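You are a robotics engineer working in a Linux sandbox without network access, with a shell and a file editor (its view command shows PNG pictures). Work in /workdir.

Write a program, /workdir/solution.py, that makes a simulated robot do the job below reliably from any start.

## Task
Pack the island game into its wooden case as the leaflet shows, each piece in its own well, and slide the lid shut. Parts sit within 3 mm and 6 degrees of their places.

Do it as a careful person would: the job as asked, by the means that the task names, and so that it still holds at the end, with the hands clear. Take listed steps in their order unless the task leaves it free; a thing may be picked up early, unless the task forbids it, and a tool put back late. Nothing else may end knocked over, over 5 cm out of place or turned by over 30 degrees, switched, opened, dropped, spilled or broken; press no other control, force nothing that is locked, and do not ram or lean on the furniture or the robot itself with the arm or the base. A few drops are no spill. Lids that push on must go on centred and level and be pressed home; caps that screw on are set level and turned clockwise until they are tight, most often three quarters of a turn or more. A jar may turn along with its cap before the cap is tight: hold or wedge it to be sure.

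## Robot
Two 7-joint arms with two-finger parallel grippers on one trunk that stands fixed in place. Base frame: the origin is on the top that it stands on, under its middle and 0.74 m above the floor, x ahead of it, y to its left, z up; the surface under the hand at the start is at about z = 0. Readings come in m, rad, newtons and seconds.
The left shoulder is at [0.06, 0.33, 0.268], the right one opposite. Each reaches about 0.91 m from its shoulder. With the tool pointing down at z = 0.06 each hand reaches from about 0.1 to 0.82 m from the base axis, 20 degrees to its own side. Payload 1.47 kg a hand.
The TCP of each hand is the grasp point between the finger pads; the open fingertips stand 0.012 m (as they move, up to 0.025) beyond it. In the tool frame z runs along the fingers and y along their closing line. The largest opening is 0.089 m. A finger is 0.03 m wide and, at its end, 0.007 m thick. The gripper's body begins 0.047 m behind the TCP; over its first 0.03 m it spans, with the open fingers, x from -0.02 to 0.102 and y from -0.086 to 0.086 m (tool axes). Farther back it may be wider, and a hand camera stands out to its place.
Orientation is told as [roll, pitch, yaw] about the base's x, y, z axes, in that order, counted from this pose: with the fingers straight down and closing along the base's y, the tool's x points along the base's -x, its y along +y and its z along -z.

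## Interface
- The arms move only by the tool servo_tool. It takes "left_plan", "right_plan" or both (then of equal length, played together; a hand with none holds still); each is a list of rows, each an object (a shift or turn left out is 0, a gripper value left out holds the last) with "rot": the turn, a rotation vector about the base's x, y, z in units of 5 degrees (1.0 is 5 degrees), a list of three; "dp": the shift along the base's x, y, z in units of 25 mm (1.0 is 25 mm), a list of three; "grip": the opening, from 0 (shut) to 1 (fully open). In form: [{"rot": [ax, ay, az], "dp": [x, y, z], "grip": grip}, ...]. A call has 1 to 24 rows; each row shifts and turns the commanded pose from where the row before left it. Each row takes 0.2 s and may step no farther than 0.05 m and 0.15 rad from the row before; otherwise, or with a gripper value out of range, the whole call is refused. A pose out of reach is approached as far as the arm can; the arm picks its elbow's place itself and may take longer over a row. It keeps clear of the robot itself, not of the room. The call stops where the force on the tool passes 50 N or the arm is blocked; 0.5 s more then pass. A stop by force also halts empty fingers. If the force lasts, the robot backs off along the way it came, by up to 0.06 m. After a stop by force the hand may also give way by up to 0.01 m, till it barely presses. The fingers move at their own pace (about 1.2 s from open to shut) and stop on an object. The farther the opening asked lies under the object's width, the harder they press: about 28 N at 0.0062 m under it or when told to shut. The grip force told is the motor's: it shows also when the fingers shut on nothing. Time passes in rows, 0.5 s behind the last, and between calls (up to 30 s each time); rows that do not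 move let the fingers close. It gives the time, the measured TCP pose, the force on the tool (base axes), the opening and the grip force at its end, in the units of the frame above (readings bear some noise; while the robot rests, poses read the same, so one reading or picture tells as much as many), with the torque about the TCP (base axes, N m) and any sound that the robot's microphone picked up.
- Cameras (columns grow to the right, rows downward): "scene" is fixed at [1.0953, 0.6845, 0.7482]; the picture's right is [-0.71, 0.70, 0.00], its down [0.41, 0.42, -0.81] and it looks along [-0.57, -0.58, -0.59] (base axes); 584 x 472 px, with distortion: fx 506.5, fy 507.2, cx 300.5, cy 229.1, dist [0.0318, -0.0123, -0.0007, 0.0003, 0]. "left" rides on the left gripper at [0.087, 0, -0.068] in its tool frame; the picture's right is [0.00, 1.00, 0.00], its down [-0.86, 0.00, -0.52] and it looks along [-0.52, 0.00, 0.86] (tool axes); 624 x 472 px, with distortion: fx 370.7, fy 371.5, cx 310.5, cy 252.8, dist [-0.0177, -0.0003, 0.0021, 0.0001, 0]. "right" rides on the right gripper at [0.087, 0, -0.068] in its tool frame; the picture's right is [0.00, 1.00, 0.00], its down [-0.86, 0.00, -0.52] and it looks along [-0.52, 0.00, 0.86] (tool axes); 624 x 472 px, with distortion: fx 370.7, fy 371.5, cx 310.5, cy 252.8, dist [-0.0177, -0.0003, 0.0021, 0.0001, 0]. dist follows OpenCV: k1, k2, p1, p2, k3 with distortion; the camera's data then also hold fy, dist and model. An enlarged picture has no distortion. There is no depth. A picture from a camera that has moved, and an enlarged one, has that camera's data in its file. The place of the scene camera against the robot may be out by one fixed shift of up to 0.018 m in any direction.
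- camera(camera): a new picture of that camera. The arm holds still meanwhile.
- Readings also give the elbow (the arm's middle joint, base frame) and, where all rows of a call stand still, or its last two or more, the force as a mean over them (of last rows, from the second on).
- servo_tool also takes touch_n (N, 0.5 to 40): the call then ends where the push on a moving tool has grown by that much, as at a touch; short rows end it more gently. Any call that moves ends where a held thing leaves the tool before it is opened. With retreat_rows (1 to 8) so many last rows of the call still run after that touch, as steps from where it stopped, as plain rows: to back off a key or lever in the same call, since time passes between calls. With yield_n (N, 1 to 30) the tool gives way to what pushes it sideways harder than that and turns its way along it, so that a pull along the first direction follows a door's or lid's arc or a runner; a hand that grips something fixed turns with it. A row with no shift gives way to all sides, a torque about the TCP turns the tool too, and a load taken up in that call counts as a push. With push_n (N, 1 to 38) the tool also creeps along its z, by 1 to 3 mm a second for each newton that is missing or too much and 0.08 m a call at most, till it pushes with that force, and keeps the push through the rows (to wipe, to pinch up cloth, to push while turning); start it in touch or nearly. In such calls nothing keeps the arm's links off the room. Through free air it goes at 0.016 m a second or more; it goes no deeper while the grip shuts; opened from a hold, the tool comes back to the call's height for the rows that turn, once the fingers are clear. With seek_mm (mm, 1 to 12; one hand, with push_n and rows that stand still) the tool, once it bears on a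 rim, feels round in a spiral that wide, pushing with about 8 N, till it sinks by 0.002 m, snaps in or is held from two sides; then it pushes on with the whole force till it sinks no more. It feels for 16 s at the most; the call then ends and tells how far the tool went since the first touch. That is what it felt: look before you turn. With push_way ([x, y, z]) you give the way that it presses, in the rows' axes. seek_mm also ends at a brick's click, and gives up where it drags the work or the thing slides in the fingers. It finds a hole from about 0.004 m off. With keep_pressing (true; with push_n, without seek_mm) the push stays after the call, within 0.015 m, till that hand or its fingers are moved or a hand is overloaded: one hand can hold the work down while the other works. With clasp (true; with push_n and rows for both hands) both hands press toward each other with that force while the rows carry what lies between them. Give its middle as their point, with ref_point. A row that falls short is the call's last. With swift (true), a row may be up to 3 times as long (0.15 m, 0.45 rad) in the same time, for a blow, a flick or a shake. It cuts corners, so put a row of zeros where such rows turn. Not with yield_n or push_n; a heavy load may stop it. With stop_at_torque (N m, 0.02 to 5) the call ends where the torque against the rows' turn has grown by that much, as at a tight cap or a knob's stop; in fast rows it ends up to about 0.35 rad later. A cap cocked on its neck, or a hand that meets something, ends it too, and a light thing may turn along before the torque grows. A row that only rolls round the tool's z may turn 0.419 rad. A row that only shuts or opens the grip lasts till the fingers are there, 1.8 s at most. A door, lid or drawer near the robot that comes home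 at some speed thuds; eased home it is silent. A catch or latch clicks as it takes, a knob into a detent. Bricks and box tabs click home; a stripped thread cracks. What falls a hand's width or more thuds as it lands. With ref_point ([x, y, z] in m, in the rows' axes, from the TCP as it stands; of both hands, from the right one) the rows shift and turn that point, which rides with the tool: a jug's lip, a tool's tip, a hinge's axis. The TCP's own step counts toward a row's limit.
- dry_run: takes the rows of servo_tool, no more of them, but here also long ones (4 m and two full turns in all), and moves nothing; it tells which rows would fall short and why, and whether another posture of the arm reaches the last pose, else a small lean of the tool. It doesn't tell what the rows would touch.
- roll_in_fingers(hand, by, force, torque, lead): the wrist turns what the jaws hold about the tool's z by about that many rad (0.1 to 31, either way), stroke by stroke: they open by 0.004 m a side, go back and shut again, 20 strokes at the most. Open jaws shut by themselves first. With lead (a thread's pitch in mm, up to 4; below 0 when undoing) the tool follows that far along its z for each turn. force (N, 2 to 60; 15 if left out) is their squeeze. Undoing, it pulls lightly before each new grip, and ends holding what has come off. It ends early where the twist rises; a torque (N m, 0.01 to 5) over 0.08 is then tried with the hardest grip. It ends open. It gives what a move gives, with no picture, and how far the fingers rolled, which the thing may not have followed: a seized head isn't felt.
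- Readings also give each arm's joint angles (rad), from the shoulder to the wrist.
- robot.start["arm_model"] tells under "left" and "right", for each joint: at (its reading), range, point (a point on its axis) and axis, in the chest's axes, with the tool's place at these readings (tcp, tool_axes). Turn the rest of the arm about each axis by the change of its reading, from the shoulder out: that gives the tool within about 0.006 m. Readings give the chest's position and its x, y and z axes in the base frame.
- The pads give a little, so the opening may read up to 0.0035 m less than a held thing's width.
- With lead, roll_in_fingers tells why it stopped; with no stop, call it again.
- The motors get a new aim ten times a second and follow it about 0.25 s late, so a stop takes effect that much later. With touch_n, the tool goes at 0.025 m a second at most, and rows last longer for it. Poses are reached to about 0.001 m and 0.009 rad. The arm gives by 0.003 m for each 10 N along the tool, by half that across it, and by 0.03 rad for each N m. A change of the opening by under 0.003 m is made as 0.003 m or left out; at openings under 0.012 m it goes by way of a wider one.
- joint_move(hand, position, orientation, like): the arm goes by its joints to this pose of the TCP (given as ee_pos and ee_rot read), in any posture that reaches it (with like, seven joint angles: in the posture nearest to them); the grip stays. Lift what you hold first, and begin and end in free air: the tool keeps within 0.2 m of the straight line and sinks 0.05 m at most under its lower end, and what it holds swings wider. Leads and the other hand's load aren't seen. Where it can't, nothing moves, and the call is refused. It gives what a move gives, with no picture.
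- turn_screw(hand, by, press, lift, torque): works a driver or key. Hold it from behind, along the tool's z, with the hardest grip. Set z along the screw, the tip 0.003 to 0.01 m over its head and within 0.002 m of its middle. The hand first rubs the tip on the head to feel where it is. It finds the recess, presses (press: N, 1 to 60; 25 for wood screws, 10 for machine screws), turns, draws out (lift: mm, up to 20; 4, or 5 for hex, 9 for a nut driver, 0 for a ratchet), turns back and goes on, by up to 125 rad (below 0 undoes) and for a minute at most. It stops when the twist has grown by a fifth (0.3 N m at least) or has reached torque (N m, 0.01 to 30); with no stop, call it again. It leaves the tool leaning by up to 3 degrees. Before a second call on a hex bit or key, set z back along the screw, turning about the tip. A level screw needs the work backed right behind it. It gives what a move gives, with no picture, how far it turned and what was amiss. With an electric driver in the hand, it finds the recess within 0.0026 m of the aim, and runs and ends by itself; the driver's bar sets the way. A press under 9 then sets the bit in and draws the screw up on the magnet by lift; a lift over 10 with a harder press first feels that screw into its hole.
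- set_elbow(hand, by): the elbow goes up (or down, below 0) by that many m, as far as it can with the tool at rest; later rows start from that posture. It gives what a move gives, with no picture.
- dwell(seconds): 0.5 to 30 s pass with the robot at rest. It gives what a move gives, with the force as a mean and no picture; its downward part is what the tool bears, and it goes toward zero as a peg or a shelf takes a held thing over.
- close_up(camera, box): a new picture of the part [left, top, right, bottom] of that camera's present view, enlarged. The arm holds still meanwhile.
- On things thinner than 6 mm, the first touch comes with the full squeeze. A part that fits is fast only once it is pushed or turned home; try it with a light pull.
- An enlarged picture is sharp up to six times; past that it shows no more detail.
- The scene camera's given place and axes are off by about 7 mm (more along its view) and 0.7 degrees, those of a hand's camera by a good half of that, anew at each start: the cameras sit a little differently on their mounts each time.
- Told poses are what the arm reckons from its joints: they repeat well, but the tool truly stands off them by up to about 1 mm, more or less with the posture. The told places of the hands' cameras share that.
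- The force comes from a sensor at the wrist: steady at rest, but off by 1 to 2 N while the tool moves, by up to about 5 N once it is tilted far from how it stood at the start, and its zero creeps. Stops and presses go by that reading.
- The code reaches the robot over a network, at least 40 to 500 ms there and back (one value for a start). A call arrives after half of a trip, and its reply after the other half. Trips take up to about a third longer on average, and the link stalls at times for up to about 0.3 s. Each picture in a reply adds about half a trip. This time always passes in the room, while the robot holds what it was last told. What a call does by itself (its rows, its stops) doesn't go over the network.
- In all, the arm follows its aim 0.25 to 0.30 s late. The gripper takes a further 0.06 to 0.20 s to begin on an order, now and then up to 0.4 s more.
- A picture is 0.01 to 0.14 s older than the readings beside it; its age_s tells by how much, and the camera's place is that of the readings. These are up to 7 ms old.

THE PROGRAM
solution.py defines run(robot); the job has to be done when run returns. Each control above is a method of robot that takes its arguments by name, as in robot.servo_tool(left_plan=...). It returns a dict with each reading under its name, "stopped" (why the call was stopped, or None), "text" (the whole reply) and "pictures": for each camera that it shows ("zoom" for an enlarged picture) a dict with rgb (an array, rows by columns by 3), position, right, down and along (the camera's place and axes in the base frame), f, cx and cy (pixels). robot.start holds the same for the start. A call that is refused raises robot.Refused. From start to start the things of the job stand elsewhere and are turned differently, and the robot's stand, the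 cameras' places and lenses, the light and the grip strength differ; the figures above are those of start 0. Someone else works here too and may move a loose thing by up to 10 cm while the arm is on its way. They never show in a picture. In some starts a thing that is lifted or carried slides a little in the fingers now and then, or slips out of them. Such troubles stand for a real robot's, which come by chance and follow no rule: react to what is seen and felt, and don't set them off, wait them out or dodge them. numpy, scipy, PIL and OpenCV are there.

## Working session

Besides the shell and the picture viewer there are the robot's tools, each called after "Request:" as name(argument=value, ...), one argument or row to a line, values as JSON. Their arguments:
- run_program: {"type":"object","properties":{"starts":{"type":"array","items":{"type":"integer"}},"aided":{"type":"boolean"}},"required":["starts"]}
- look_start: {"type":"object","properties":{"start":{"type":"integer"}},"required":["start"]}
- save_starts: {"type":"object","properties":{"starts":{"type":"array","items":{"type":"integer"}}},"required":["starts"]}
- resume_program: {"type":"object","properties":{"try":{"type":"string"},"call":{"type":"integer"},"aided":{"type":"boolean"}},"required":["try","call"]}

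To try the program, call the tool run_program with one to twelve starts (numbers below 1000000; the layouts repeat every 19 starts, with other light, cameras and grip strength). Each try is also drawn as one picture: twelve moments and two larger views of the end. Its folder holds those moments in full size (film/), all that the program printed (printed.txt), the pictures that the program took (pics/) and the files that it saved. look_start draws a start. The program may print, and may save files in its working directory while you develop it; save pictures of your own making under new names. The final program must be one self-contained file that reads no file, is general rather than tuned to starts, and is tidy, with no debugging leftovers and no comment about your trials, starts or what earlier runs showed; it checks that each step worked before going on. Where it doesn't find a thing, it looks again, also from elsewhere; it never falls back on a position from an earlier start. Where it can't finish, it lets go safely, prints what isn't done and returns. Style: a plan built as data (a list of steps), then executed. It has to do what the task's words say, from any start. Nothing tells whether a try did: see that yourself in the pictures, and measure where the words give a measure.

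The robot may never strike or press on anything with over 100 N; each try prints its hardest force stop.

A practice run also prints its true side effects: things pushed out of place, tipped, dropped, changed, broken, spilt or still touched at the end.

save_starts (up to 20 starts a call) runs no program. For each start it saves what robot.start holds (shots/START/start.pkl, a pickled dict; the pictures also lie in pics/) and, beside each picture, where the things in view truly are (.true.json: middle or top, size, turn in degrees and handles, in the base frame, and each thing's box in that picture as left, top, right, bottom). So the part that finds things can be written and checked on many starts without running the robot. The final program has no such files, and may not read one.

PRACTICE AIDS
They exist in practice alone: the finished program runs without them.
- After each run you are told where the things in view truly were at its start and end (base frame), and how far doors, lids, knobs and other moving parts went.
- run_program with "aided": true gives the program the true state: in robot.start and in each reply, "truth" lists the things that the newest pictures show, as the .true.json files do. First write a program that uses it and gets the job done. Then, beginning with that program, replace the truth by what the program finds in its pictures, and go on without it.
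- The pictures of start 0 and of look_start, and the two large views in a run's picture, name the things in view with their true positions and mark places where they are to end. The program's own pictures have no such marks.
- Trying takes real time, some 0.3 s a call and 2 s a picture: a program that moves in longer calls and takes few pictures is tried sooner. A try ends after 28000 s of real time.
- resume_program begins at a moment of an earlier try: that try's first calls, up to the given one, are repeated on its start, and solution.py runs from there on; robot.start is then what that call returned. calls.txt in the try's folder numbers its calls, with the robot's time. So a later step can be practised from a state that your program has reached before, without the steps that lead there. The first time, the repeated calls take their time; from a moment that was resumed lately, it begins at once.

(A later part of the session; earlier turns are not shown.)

```bash
cd /workdir && ls dev && wc -l dev/p*.py && cat dev/build.sh && ls runs
```

```text
at.sh
build.sh
chk.py
col.py
debug.py
e1.py
e2.py
e20.py
e21.py
e22.py
e3.py
e4.py
e5.py
e6.py
e7.py
e8.py
ed.py
faults.py
faults2.py
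final_v1.py
fs.py
geo.py
geo_case.py
good_014.py
good_020.py
ins.py
jt.py
leaf.py
lg.sh
lq.sh
m.png
m2.png
m4r.pkl
ml.py
mont.py
o0.txt
o1.txt
old
p1_shapes.py
p2_vision.py
p3_arm.py
p4_hand.py
p5_world.py
p6_job.py
p7_plan.py
r1.py
r2.py
r3.py
r4.py
r5.py
show.py
sum10.py
t1.py
t10.py
t11.py
t12.py
t13.py
t14.py
t15.py
t16.py
t17.py
t18.py
t19.py
t2.py
t20.py
t21.py
t22.py
t23.py
t24.py
t25.py
t26.py
t27.py
t28.py
t29.py
t3.py
t30.py
t31.py
t32.py
t33.py
t34.py
t35.py
t36.py
t37.py
t38.py
t39.py
t4.py
t40.py
t41.py
t42.py
t43.py
t44.py
t5.py
t6.py
t7.py
t8.py
t9.py
tab.py
v.pkl
vt.py
xlib.py
   508 dev/p1_shapes.py
   403 dev/p2_vision.py
    67 dev/p3_arm.py
    88 dev/p4_hand.py
   298 dev/p5_world.py
   682 dev/p6_job.py
    50 dev/p7_plan.py
  2096 total
#!/bin/bash
# build.sh [final | experiment.py]
cd /workdir
python3 - "$@" <<'PY'
import glob,sys
parts=sorted(glob.glob('dev/p[1-7]_*.py'))
if sys.argv[1:]!=['final']: parts+=sys.argv[1:]+['dev/debug.py']
s='\n\n\n'.join(open(f).read().strip('\n') for f in parts)+'\n'
compile(s,'solution.py','exec'); open('solution.py','w').write(s); print(s.count('\n'),'lines')
PY
002_start17
003_start1
004_start4
005_start4
006_start4
007_start0
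007_start1
007_start9
008_start1
008_start2
009_start1
010_start1
011_start1
012_start1
012_start4
013_start0
013_start10
013_start11
013_start12
013_start13
013_start2
013_start3
013_start5
013_start6
013_start7
013_start8
013_start9
014_start13
014_start14
014_start15
014_start6
015_start16
015_start18
016_start18
017_start20
017_start23
017_start31
017_start35
018_start1
019_start10
020_start100
020_start101
020_start102
020_start103
020_start104
020_start105
020_start106
020_start107
021_start40
021_start43
021_start45
021_start48
022_start40
022_start46
022_start47
022_start48
023_start20
023_start23
023_start49
023_start52
```

```bash
cd /workdir && cat dev/p1_shapes.py dev/p2_vision.py
```

```text
"""Pack the island game into its case and slide the lid shut.

Things are found by fitting shape models to the pictures of the hand cameras.
PLAN, at the end of the file, lists the steps of the job.  Lengths are in
millimetres and poses are 4x4 matrices in the base frame.
"""
import functools
import itertools
from collections import namedtuple

import cv2
import numpy as np
from scipy.ndimage import gaussian_filter1d, grey_dilation
from scipy.optimize import least_squares
from scipy.spatial.distance import cdist
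from scipy.spatial.transform import Rotation

# ------------------------------------------------------------------ geometry

UP = np.array([0.0, 0.0, 1.0])


def rigid(rotation=None, position=(0, 0, 0)):
    pose = np.eye(4)
    if rotation is not None:
        pose[:3, :3] = rotation
    pose[:3, 3] = position
    return pose


def shift(x=0.0, y=0.0, z=0.0):
    return rigid(None, (x, y, z))


def turn(axis, degrees):
    return rigid(Rotation.from_euler(axis, degrees, degrees=True).as_matrix())


def inverse(pose):
    return rigid(pose[:3, :3].T, -pose[:3, :3].T @ pose[:3, 3])


def apply(pose, points):
    return np.asarray(points, float) @ pose[:3, :3].T + pose[:3, 3]


def nudge(pose, twist):
    """The pose shifted by twist[:3] and turned about its origin by twist[3:]."""
    return rigid(Rotation.from_rotvec(twist[3:]).as_matrix() @ pose[:3, :3], pose[:3, 3] + twist[:3])


def twist_to(pose, goal):
    """The twist that nudges pose to goal."""
    spin = Rotation.from_matrix(goal[:3, :3] @ pose[:3, :3].T).as_rotvec()
    return np.r_[goal[:3, 3] - pose[:3, 3], spin]


def apart(pose, other):
    """Distance, and angle in degrees, between two poses."""
    twist = twist_to(pose, other)
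    return np.linalg.norm(twist[:3]), np.degrees(np.linalg.norm(twist[3:]))


def near(pose, other, distance, degrees):
    gap, angle = apart(pose, other)
    return gap <= distance and angle <= degrees


def heading(pose):
    return np.degrees(np.arctan2(pose[1, 0], pose[0, 0]))


def lean(pose):
    return np.degrees(np.arccos(np.clip(pose[2, 2], -1, 1)))


def footprint(pose):
    return shift(*pose[:2, 3]) @ turn("z", heading(pose))


def wrap(degrees, period=360):
    return (degrees + period / 2) % period - period / 2


def unit(vectors):
    return vectors / np.maximum(np.linalg.norm(vectors, axis=-1, keepdims=True), 1e-9)


def grid(*axes):
    return np.array(list(itertools.product(*axes)), float)


class Block:
    """A box from low to high in the frame of pose: something that hides or is in the way."""

    def __init__(self, low, high, pose=None):
        self.low, self.high = np.array(low, float), np.array(high, float)
        self.pose = np.eye(4) if pose is None else pose

    def at(self, pose):
        return Block(self.low, self.high, pose @ self.pose)

    def corners(self):
        return apply(self.pose, grid(*zip(self.low, self.high)))

    def frame(self, spacing=12.0):
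        """Points along the edges of the box."""
        ticks = [np.linspace(a, b, int((b - a) / spacing) + 2) for a, b in zip(self.low, self.high)]
        points = grid(*ticks)
        return apply(self.pose, points[((points == self.low) | (points == self.high)).sum(1) >= 2])

    def distance(self, points):
        """Signed distance of points from the box."""
        local = apply(inverse(self.pose), points)
        out = np.maximum(self.low - local, local - self.high)
        return np.linalg.norm(np.maximum(out, 0), axis=-1) + np.minimum(out.max(-1), 0)

    def hides(self, points, eye):
        back = inverse(self.pose)
        local = apply(back, points)
        ray = apply(back, eye) - local + 1e-9
        a, b = (self.low - local) / ray, (self.high - local) / ray
        return np.minimum(np.maximum(a, b).min(-1), 1) > np.maximum(np.minimum(a, b).max(-1), 0)


# -------------------------------------------------------------------- shapes

# Each paint runs from its palest to its deepest look in (log R/G, log G/B),
# followed by the range of its brightness.
PAINTS = {
    "red": ((0.50, 0.08), (1.50, 0.25), 30, 300),
    "blue": ((-0.15, -0.25), (-0.60, -0.70), 25, 300),
    "green": ((-0.26, 0.30), (-0.75, 0.75), 25, 300),
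    "yellow": ((0.02, 0.60), (0.36, 1.50), 50, 300),
    "teal": ((-0.32, 0.00), (-1.20, 0.06), 25, 300),
    "orange": ((0.46, 0.58), (0.80, 1.15), 70, 300),
    "gold": ((0.17, 0.66), (0.50, 1.45), 40, 300),
    "pink": ((0.20, 0.00), (0.60, 0.08), 70, 300),
    "white": ((0.00, 0.00), (0.10, 0.18), 80, 300),
    "chalk": ((0.02, 0.04), (0.28, 0.30), 70, 300),
    "cream": ((0.01, 0.03), (0.20, 0.36), 70, 300),
    "grey": ((-0.03, -0.03), (0.07, 0.08), 0, 135),
    "dark": ((-0.02, -0.02), (0.20, 0.24), 0, 150),
    "walnut": ((0.30, 0.22), (0.62, 0.66), 20, 230),
    "pine": ((0.08, 0.26), (0.26, 0.50), 80, 300),
    "sky": ((-0.25, -0.10), (-0.62, -0.20), 50, 300),
    "beam": ((-0.08, 0.03), (-0.18, 0.12), 90, 300),
    "grass": ((-0.16, 0.38), (-0.30, 0.65), 60, 300),
    "print": ((0.00, 0.00), (0.35, 0.45), 0, 170),
}


def oblong(length, width, x=0.0, y=0.0):
    return np.array([[-1, -1], [1, -1], [1, 1], [-1, 1]]) * [length / 2, width / 2] + [x, y]


def oval(rx, ry=None, x=0.0, y=0.0, sides=24):
    angle = np.arange(sides) * 2 * np.pi / sides
    return np.c_[x + rx * np.cos(angle), y + (ry or rx) * np.sin(angle)]


def level(outline, z):
    return np.c_[outline, np.full(len(outline), z)]


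def inside(outline, points):
    """Which points lie within the polygon."""
    a, b = outline[:, None], np.roll(outline, -1, 0)[:, None]
    x, y = points[:, 0], points[:, 1]
    crossing = a[..., 0] + (y - a[..., 1]) * (b[..., 0] - a[..., 0]) / (b[..., 1] - a[..., 1] + 1e-12)
    return (((a[..., 1] > y) != (b[..., 1] > y)) & (x < crossing)).sum(0) % 2 == 1


def area_vector(corners):
    return np.cross(corners, np.roll(corners, -1, 0)).sum(0) / 2


class Shape:
    """The look of a thing, as spots on its faces and marks along their borders.

    A mark has its face to the left of its direction.  It shows as an outline
    where the face beyond it is turned away, else only if the border is sharp.
    """

    SPOT = np.dtype([("at", float, 3), ("normal", float, 3), ("area", float), ("paint", "U8")])
    MARK = np.dtype([("at", float, 3), ("along", float, 3), ("normal", float, 3), ("beyond", float, 3),
                     ("sharp", bool), ("round", float), ("paint", "U8")])

    def __init__(self, size, key, pitch):
        self.size, self.key, self.pitch = np.array(size, float), key, pitch
        self.spots, self.marks = np.zeros(0, self.SPOT), np.zeros(0, self.MARK)
        self.screens = []
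        self.solids = [Block(-self.size / 2, self.size / 2)]
        self.floors = []
        self.round = False
        self.print = None               # the paint that tells its doubles apart
        self.twins = [np.eye(4)]        # turns that change nothing
        self.doubles = [np.eye(4)]      # turns that change only the print
        self.attitudes = [np.eye(4)]    # the ways it can lie, upright first
        self.pinches = []

    def border(self, a, b, normal, beyond, paint, sharp=False, rounding=0.0):
        count = max(1, int(np.linalg.norm(b - a) / self.pitch * 1.6))
        marks = [(a + (b - a) * (i + 0.75) / (count + 0.5), unit(b - a), normal, beyond, sharp, rounding, paint)
                 for i in range(count)]
        self.marks = np.r_[self.marks, np.array(marks, self.MARK)]

    def cover(self, corners, paint, weight=1.0):
        """Spread spots over a flat face, in place of any that were there."""
        area = area_vector(corners)
        normal, first = unit(area), unit(corners[1] - corners[0])
        frame = rigid(np.c_[first, np.cross(normal, first), normal], corners.mean(0))
        outline = apply(inverse(frame), corners)[:, :2]
        old = apply(inverse(frame), self.spots["at"])
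        self.spots = self.spots[~(inside(outline, old) & (abs(old[:, 2]) < 0.01))]
        counts = np.maximum(1, np.round(np.ptp(outline, axis=0) / self.pitch)).astype(int)
        points = outline.min(0) + np.ptp(outline, axis=0) * grid(*[(np.arange(n) + 0.5) / n for n in counts])
        points = apply(frame, level(points[inside(outline, points)], 0))
        if paint:
            spots = [(p, normal, weight * np.linalg.norm(area) / len(points), paint) for p in points]
            self.spots = np.r_[self.spots, np.array(spots, self.SPOT)]

    def loft(self, rings, paints, frame=np.eye(4), rounding=0.0):
        """Add a solid through (outline, z) rings, with a paint for each band between them."""
        rings = [apply(frame, level(outline, z)) for outline, z in rings]
        faces = [(rings[0][::-1], paints[0]), (rings[-1], paints[-1])]
        for low, high, paint in zip(rings, rings[1:], paints):
            faces += [(np.array([low[i - 1], low[i], high[i], high[i - 1]]), paint) for i in range(len(low))]
        sides = {}
        for corners, paint in faces:
            self.cover(corners, paint)
            for a, b in zip(corners, np.roll(corners, -1, 0)):
                sides[tuple(a), tuple(b)] = unit(area_vector(corners)), paint
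        for (a, b), (normal, paint) in sides.items():
            beyond, other = sides[b, a]
            sharp = other != paint or normal @ beyond < 0.75
            self.border(np.array(a), np.array(b), normal, beyond, paint, sharp, rounding)
        return self

    def decal(self, outline, paint, frame, weight=1.0, edged=True):
        """Add a print; its outline runs anticlockwise in the xy plane of frame."""
        corners = apply(frame, level(np.array(outline, float), 0))
        self.cover(corners, paint, weight)
        if edged:
            for a, b in zip(corners, np.roll(corners, -1, 0)):
                self.border(a, b, frame[:3, 2], -frame[:3, 2], paint)

    def pinch(self, frame, width, x, z):
        """Note that fingers closing along the y of frame find this width over these ranges of its x and z."""
        self.pinches.append((frame, width, grid(np.linspace(*x, 15), [0], np.linspace(*z, 15))))

    def bottom(self, pose):
        return apply(pose, self.marks["at"])[:, 2].min()

    def hides(self, points, eye):
        hidden = np.zeros(len(points), bool)
        for screen in self.screens:
            hidden |= screen.hides(points, eye)
        return hidden


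# The case's frame lies under its middle, with x towards the end that takes the lid.
CASE_SIZE = (240, 170, 64)
INSERT_TOP, LEDGE = 20.0, 53.0
INSERT = Block((-112, -77, 0), (112, 77, INSERT_TOP))
Well = namedtuple("Well", "x y floor outline paint")
WELLS = {
    "red box": Well(-78, 46, 6, oblong(33.2, 43.2), "red"),
    "blue box": Well(-26, 46, 6, oblong(33.2, 43.2), "blue"),
    "green box": Well(26, 46, 6, oblong(33.2, 43.2), "green"),
    "yellow box": Well(78, 46, 6, oblong(33.2, 43.2), "yellow"),
    "teal deck": Well(-66, -6, 5, oblong(69.2, 19.2), "teal"),
    "orange deck": Well(-66, -46, 5, oblong(69.2, 19.2), "orange"),
    "sand timer": Well(24, -5, 10, oblong(76.2, 28.9), "white"),
    "lighthouse": Well(89, -3, 8, oval(10.5), "white"),
    "coin pot": Well(86, -47, 8, oval(15.6), "white"),
    "first die": Well(0, -49, 12, oblong(21.2, 21.2), "white"),
    "second die": Well(40, -49, 12, oblong(21.2, 21.2), "white"),
}


def seat_in_case(name):
    well = WELLS[name]
    return shift(well.x, well.y, well.floor + 0.8 + SHAPES[name].size[2] / 2)


def over_a_well(points):
    return np.any([inside(well.outline + [well.x, well.y], points) for well in WELLS.values()], axis=0)


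def in_insert(points):
    return (INSERT.distance(points) < 0) & ~over_a_well(points)


class CaseShape(Shape):
    """The case, with the named pieces in their wells."""

    def __init__(self, packed=()):
        super().__init__(CASE_SIZE, "grey", 9.0)
        self.solids = [Block((-120, -85, 0), (120, -77, 64)), Block((-120, 77, 0), (120, 85, 64)),
                       Block((-120, -85, 0), (-112, 85, 64)), Block((112, -85, 0), (120, 85, LEDGE))]
        self.floors = [INSERT]
        self.screens = [Block(wall.low + 0.6, wall.high - 0.6) for wall in self.solids]
        pieces = [SHAPES[name].solids[0].at(seat_in_case(name)) for name in packed]
        self.solids += pieces
        self.screens += pieces
        self.decal(oblong(224, 154), "grey", shift(z=INSERT_TOP))
        for outline in (oblong(240, 8, 0, 81), oblong(240, 8, 0, -81), oblong(8, 154, -116, 0)):
            self.cover(level(outline, 64), "walnut")
        half = [(-112, 77), (110, 77), (110, 81), (120, 81), (120, 85), (-120, 85)]
        rim = level(half + [(x, -y) for x, y in half[::-1]], 64)
        ledge, foot = level(oblong(8, 154, 116), LEDGE), level(oblong(240, 170), 0)
        for a, b in [*zip(rim, np.roll(rim, -1, 0)), ledge[[1, 2]], ledge[[3, 0]]]:
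            self.border(a, b, UP, np.cross(unit(b - a), UP), "walnut", True, 0.6)
        for a, b in zip(foot, np.roll(foot, -1, 0)):
            self.border(a, b, np.cross(unit(b - a), UP), -UP, "walnut", True, 0.6)
        for well in WELLS.values():
            mouth = level(well.outline + [well.x, well.y], INSERT_TOP)
            drop = UP * (well.floor + 0.2 - INSERT_TOP)
            self.cover(mouth, None)
            self.cover(mouth + drop, well.paint, 3.0)
            for a, b in zip(mouth, np.roll(mouth, -1, 0)):
                inward = np.cross(UP, unit(b - a))
                self.border(a, b, UP, inward, well.paint)
                self.border(a + drop, b + drop, UP, -inward, well.paint)

    def hides(self, points, eye):
        rise = (INSERT_TOP - points[:, 2:]) / (eye[2] - points[:, 2:])
        crossing = points + (eye - points) * rise
        sunk = points[:, 2] < INSERT_TOP - 1
        sunk[sunk] = ~over_a_well(crossing[sunk])
        return sunk | super().hides(points, eye)


def cuboid(size, paint, pitch, rounding):
    outline = oblong(*size[:2])
    shape = Shape(size, paint, pitch)
    shape.doubles += [turn(axis, 180) for axis in "zxy"]
    shape.attitudes += [turn("x", 90), turn("y", 90), turn("x", 180), turn("x", -90), turn("y", -90)]
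    for frame in (np.eye(4), turn("z", 90), turn("x", 90)):
        x, y, z = abs(apply(frame, size)).round() / 2
        shape.pinch(frame, 2 * y, (rounding - x, x - rounding), (rounding - z, z - rounding))
    return shape.loft([(outline, -size[2] / 2), (outline, size[2] / 2)], [paint], rounding=rounding)


def box_shape(paint):
    shape = cuboid((32, 42, 36), paint, 4.0, 2.0)
    shape.print = "white"
    half = [(2.5, -14.5), (10.4, -14.5), (5.9, -1.4), (11.7, 3.4), (2.9, 6.4), (4.3, 9.1), (4.0, 12.1), (2.3, 14.1)]
    shape.decal([(0, -9.2)] + half + [(0, 14.7)] + [(-x, y) for x, y in half[::-1]], "white", shift(z=18), 2.0)
    return shape


def deck_shape(paint):
    shape = cuboid((68, 18, 44), paint, 4.5, 1.7)
    shape.print = "cream"
    shape.twins.append(turn("z", 180))
    for side in (0, 180):
        face = turn("z", side) @ turn("x", 90) @ shift(z=9)
        shape.decal(oblong(68, 12, 0, -16), "cream", face, edged=False)
< truncated lines 361-642 >
... * marks["beyond"]).sum(1), 0.1)[:, None]
        local = marks["at"] + marks["round"][:, None] * (bulge - core)
        open_to_view = ~shape.hides(local, eye)
        chosen = open_to_view & view.sees(apply(pose, local), blocks)
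        self.view, self.possible = view, open_to_view.sum()
        self.local, self.paints, self.outline = local[chosen], marks["paint"][chosen], outline[chosen]
        self.weight = np.where(self.outline, 1.0, 0.4)
        points = apply(pose, self.local)
        self.pixels = view.project(points)
        along = unit(view.project(apply(pose, self.local + 0.1 * marks["along"][chosen])) - self.pixels)
        self.along, self.outward = along, np.c_[-along[:, 1], along[:, 0]]
        slope = np.stack([((view.project(points + 0.1 * axis) - self.pixels) * self.outward).sum(1) / 0.1
                          for axis in np.eye(3)], 1)
        self.jacobian = np.c_[slope, np.cross(points - pose[:3, 3], slope)]

    def edges(self, reach, step):
        """Offsets across the marks, how much each is like the expected edge, and the contrast there."""
        offsets = np.arange(-reach - 4, reach + 4 + step / 2, step)
        across = self.pixels[:, None] + offsets[:, None] * self.outward[:, None]
        rgb = sum(self.view.sample(across + k * self.along[:, None]) for k in (-1.5, 0, 1.5)) / 3
        slope = gaussian_filter1d(rgb, 0.7 / step, axis=1, order=1, mode="nearest") / step
        shade = unit(rgb + 6)
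        hue_slope = slope - shade * (slope * shade).sum(-1, keepdims=True)
        contrast = np.sqrt((slope ** 2).sum(-1) + 6 * (hue_slope ** 2).sum(-1))
        strength = contrast / (np.linalg.norm(rgb, axis=-1) + 60)
        like = np.zeros(contrast.shape)
        for paint in np.unique(self.paints):
            like[self.paints == paint] = likeness(paint, *tones(rgb[self.paints == paint]))
        side = int(round(2 / step))
        within, without = np.roll(like, side, 1), np.roll(like, -side, 1) * self.outline[:, None]
        worth = strength ** 2 / (strength ** 2 + 0.02 ** 2) * (0.5 + 0.5 * within) * (1 - 0.4 * without)
        peak = (contrast >= np.roll(contrast, 1, 1)) & (contrast > np.roll(contrast, -1, 1))
        return offsets, worth * (peak & (abs(offsets) <= reach)), contrast

    def nearest_edges(self, reach):
        """For each mark the offset of its best edge, to a fraction of a pixel, and that edge's worth."""
        offsets, worth, contrast = self.edges(reach, 0.5)
        best = np.clip((worth * np.exp(-0.5 * (offsets / reach) ** 2)).argmax(1), 1, len(offsets) - 2)
        rows = np.arange(len(best))
        before, here, after = (contrast[rows, best + k] for k in (-1, 0, 1))
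        part = 0.25 * (after - before) / np.maximum(2 * here - before - after, 1e-6)
        return offsets[best] + np.clip(part, -0.5, 0.5), worth[rows, best]


def contours_of(views, shape, pose, blocks):
    contours = [Contour(view, shape, pose, blocks) for view in views]
    return [contour for contour in contours if len(contour.pixels) >= 8]


def sweep(contours, basis, spent, spread):
    """The change of pose, in units of basis, that lays the most marks onto edges."""
    random = np.random.default_rng(0)
    jacobian = np.vstack([contour.jacobian for contour in contours]) @ basis
    weight = np.concatenate([contour.weight for contour in contours])
    scale = np.linalg.norm(jacobian, axis=1).mean()
    reach = int(np.clip(2.5 * spread * scale, 4, 70))
    worth = np.vstack([contour.edges(reach, 1.0)[1] for contour in contours])
    best, scatter = np.zeros(len(spent)), np.eye(len(spent)) * spread
    for _ in range(7):
        width = max(1.5, 0.7 * np.linalg.norm(jacobian @ scatter, axis=1).mean())
        tent = -abs(np.arange(-int(width) - 1, int(width) + 2))[None] / (width + 1)
        field = grey_dilation(worth, structure=tent, mode="constant")
        trials = np.r_[[best], best + random.normal(size=(400, len(best))) @ scatter.T]
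        columns = np.clip(np.rint(trials @ jacobian.T).astype(int) + reach + 4, 0, worth.shape[1] - 1)
        score = field[np.arange(len(weight)), columns] @ weight / weight.sum()
        elite = trials[np.argsort(0.004 * ((trials + spent) ** 2).sum(1) - score)[:30]]
        best = elite[0]
        scatter = np.linalg.cholesky((elite - best).T @ (elite - best) / 30 + 1e-6 * np.eye(len(best)))
    return best


def refine(views, shape, pose, basis, blocks=(), spreads=(1.0, 0.3)):
    """Fit a shape to the views, starting at pose and moving it within the freedom given by basis."""
    spent = np.zeros(basis.shape[1])
    for spread, reach in [(spread, None) for spread in spreads] + [(None, 3), (None, 2), (None, 2)]:
        contours = contours_of(views, shape, pose, blocks)
        if not contours:
            return Fit(pose, 0.0, 0.0, 0.0, [])
        if spread:
            change = sweep(contours, basis, spent, spread)
        else:
            found = [contour.nearest_edges(reach) for contour in contours]
            offset, worth = map(np.concatenate, zip(*found))
            jacobian = np.vstack([contour.jacobian for contour in contours]) @ basis
            weight = np.concatenate([contour.weight for contour in contours])
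            change = np.zeros(len(spent))
            for _ in range(5):
                trust = weight * worth / (1 + ((offset - jacobian @ change) / (0.25 * reach)) ** 2)
                change = np.linalg.solve(jacobian.T * trust @ jacobian + np.eye(len(spent)),
                                         jacobian.T @ (trust * offset) - spent)
        pose, spent = nudge(pose, basis @ change), spent + change
    leeway = np.concatenate([0.35 * np.linalg.norm(contour.jacobian[:, :3], axis=1) for contour in contours]).clip(0.8)
    met = np.minimum(2 * worth, 1) * np.clip(2 - abs(offset - jacobian @ change) / leeway, 0, 1)
    matches = [(contour.view, contour.local, contour.pixels + o[:, None] * contour.outward, contour.outward,
                m * contour.weight) for contour, (o, m) in zip(contours, found)]
    seen = max(len(contour.pixels) / contour.possible for contour in contours)
    return Fit(pose, met @ weight / weight.sum(), paint_match(views, shape, pose, blocks), seen, matches)


def paint_match(views, shape, pose, blocks=()):
    """The share of the shape's visible surface that has the right colour in the views."""
    right, total = 0.0, 1e-9
    for view in views:
        spots, areas = facing_spots(view, shape, pose)
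        points = apply(pose, spots["at"])
        areas = areas * view.sees(points, blocks)
        right += areas @ view.lookup(spots["paint"], view.project(points))
        total += areas.sum()
    return right / total


def by_print(views, shape, pose, blocks, doubles):
    """The pose, turned by the one of the doubles that puts the shape's print where the views show it."""
    def score(candidate):
        total = 0.0
        for view in views:
            spots, areas = facing_spots(view, shape, candidate)
            points = apply(candidate, spots["at"])
            rgb = view.sample(view.project(points)[None])[0]
            ink = -rgb.max(-1) if shape.print == "dark" else rgb.min(-1)
            seen, printed = view.sees(points, blocks), spots["paint"] == shape.print
            ground = (spots["normal"] @ spots["normal"].T > 0.95) & seen & ~printed
            contrast = 3 * (ink * ground.sum(1) - ground @ ink) / (ground @ rgb.max(-1)).clip(1)
            total += (areas * (seen & printed & ground.any(1))) @ (contrast.clip(0, 1) - 0.3)
        return total

    return max((pose @ double for double in doubles), key=score)


def key_density(view, shape, span):
    """How much more of the shape's key colour there is within span of each pixel than farther around."""
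    key = view.map(shape.key)
    return cv2.blur(key, (int(span) | 1,) * 2) - cv2.blur(key, (int(4 * span) | 1,) * 2)


def key_pixels(view, shape, distance):
    """Pixels at which the middle of the shape might be, going by its key colour."""
    span = np.median(shape.size) * view.focal[0] / distance
    density, step = key_density(view, shape, span), max(1, int(span / (16 if shape.key == "pip" else 11)))
    rows, columns = np.nonzero(density[::step, ::step] > {"pip": 0.03, "pink": 0.08}.get(shape.key, 0.17))
    return np.c_[columns, rows] * float(step)


def surround(shape, rotation, sight):
    """Points just outside the outline that the turned shape shows along the line of sight."""
    across = unit(np.cross(sight, [0.3, 1, 0]))
    ways = oval(1, sides=12) @ [across, unit(np.cross(sight, across))]
    points = shape.marks["at"] @ rotation.T
    return points[(points @ ways.T).argmax(0)] + 4 * ways


def colour_score(view, shape, rotation, places, blocks=()):
    """How well the colours in the view agree with the turned shape at each of these neighbouring places."""
    middle = rigid(rotation, places.mean(0))
    spots, areas = facing_spots(view, shape, middle)
    if blocks:
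        areas = areas * view.sees(apply(middle, spots["at"]), blocks)
    pixels = view.project(places[:, None] + spots["at"] @ rotation.T)
    framed = ((pixels >= 0) & (pixels < view.size)).all(-1)
    halo = view.project(places[:, None] + surround(shape, rotation, middle[:3, 3] - view.eye))
    spill = view.lookup(np.full(halo.shape[1], shape.key), halo).mean(1, keepdims=True)
    gain = (view.lookup(spots["paint"], pixels) - 0.3 - 0.7 * spill) * framed
    return gain @ areas / np.sqrt(areas.sum() + 1)


def propose(view, shape, places, attitude, yaws, count):
    """The few poses, at these places and turns, whose colours agree best with the view."""
    scored = []
    cells = np.floor(places[:, :2] / (2 * shape.size.max()))
    for cell in np.unique(cells, axis=0):
        group = places[(cells == cell).all(1)]
        for yaw in yaws:
            rotation = (turn("z", yaw) @ attitude)[:3, :3]
            score = colour_score(view, shape, rotation, group)
            scored += [(score[i], rigid(rotation, group[i])) for i in best_apart(score, group, shape.size.min())]
    chosen = []
    for score, pose in sorted(scored, key=lambda entry: -entry[0]):
        if score > 0 and not any(near(pose, other, np.median(shape.size) / 2, 40) for _, other in chosen):
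            chosen.append((score, pose))
            if len(chosen) == count:
                break
    return chosen


def best_apart(score, places, distance):
    """The index of the best score, and of the best one well away from it."""
    first = score.argmax()
    far = np.linalg.norm(places - places[first], axis=1) > distance
    return {first, np.where(far, score, -np.inf).argmax() if far.any() else first}


def detect(view, shape, attitudes, height, region, blocks, slack):
    """Fits of the shape anywhere in the region, best first; height(pose) tells how high a pose would rest."""
    pixels = key_pixels(view, shape, 1.1 * view.eye[2])
    pixels = pixels[view.sees(view.cast(pixels, 8), blocks, 0)]
    proposals = []
    for attitude in attitudes:
        places = view.cast(pixels, height(attitude))
        places = places[region.distance(places) < 0]
        proposals += propose(view, shape, places, attitude, range(0, 360, 10), 6)
    fits = []
    for _, pose in sorted(proposals, key=lambda entry: -entry[0])[:4 + 2 * len(attitudes)]:
        pose[:3, 3] = view.cast(view.project(pose[None, :3, 3]), height(pose))[0]
        reach = np.sqrt(shape.size.max()) / 2
        fits.append(refine([view], shape, pose, freedom(reach, reach, slack, yaw=20 / reach), blocks))
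    return sorted(fits, key=merit, reverse=True)


def tumble(views, shape, middle, blocks):
    """Fits of a piece that lies near middle, turned in any way."""
    places = middle * [1, 1, 0] + grid(range(-36, 37, 3), range(-36, 37, 3), range(8, 84, 3))
    support = 0.0
    for view in views:
        density = key_density(view, shape, np.median(shape.size) * view.focal[0] / np.linalg.norm(view.eye - middle))
        columns, rows = np.clip(view.project(places), 0, view.size - 1).astype(int).T
        support += np.sqrt(density[rows, columns].clip(0))
    places = places[np.argsort(-support)[:150]]
    starts = [start for rotation in Rotation.random(400, random_state=0).as_matrix()
              for score in [sum(colour_score(view, shape, rotation, places, blocks) for view in views)]
              for start in [(score.max(), rigid(rotation, places[score.argmax()]))]]
    starts.sort(key=lambda start: -start[0])
    basis = freedom(3, 3, 3, 12, 12, 12)
    return [refine(views, shape, pose, basis, blocks, (1.0, 0.6, 0.3)) for _, pose in starts[:24]]


def find_tray(view, middle, blocks):
    """The pose of a square tray near middle, by the straight edges of its rim, and how clear they are."""
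    cell, half = 2.0, 150
    ticks = np.arange(-half, half + 1) * cell
    plane = np.stack([*np.meshgrid(ticks, ticks, indexing="ij"), np.full((len(ticks),) * 2, 15.0)], -1)
    points = plane + [middle[0], middle[1], 0]
    grey = np.log(view.sample(view.project(points)).sum(-1) + 30)
    valid = cv2.erode(view.sees(points, blocks).astype(np.float32), np.ones((5, 5), np.uint8))
    rim, best = int(round(142 / cell)), (-1.0, None)
    for yaw in np.arange(-45, 45, 1.0):
        warp = cv2.getRotationMatrix2D((half, half), -yaw, 1.0)
        turned, mask = (cv2.warpAffine(image, warp, image.shape) for image in (grey, valid))
        mask = cv2.erode(mask, np.ones((5, 5), np.uint8))
        score = 0
        for axis in (0, 1):
            run = (2 * rim - 10, 1) if axis == 0 else (1, 2 * rim - 10)
            ridge = np.clip(-gaussian_filter1d(turned, 1.2, axis=axis, order=2) / 0.02, -1, 1) * mask
            line = np.sqrt(np.maximum(cv2.blur(ridge, run), 0) + 0.05)
            score = score + np.roll(line, rim, axis) + np.roll(line, -rim, axis)
        score = score[rim:-rim, rim:-rim] / 4
        i, j = np.unravel_index(score.argmax(), score.shape)
        if score[i, j] > best[0]:
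            best = score[i, j], shift(*middle[:2]) @ turn("z", yaw) @ shift(ticks[i + rim], ticks[j + rim])
    return best[1], best[0]


def solve_mount(matches, pose):
    """How a hand camera truly sits, from edges of the case (standing on the table) in several views.

    Returns the correction to the camera's told pose, the case's pose and the worst view's misfit in pixels.
    """
    def unpack(x):
        return nudge(np.eye(4), x[:6] * [4, 4, 8, 0.007, 0.007, 0.007]), shift(x[6], x[7]) @ turn("z", x[8])

    def misfits(x):
        mount, case = unpack(x)
        return [((view.project(apply(case, local), view.told @ mount) - pixels) * outward).sum(1)[worth > 0.4]
                for view, local, pixels, outward, worth in matches]

    x = np.r_[np.zeros(6), pose[:2, 3], heading(pose)]
    for scale in (5.0, 0.4):
        x = least_squares(lambda x: np.concatenate([*misfits(x), x[:6]]), x, loss="soft_l1", f_scale=scale).x
    return *unpack(x), max(np.median(abs(misfit)) for misfit in misfits(x))
```

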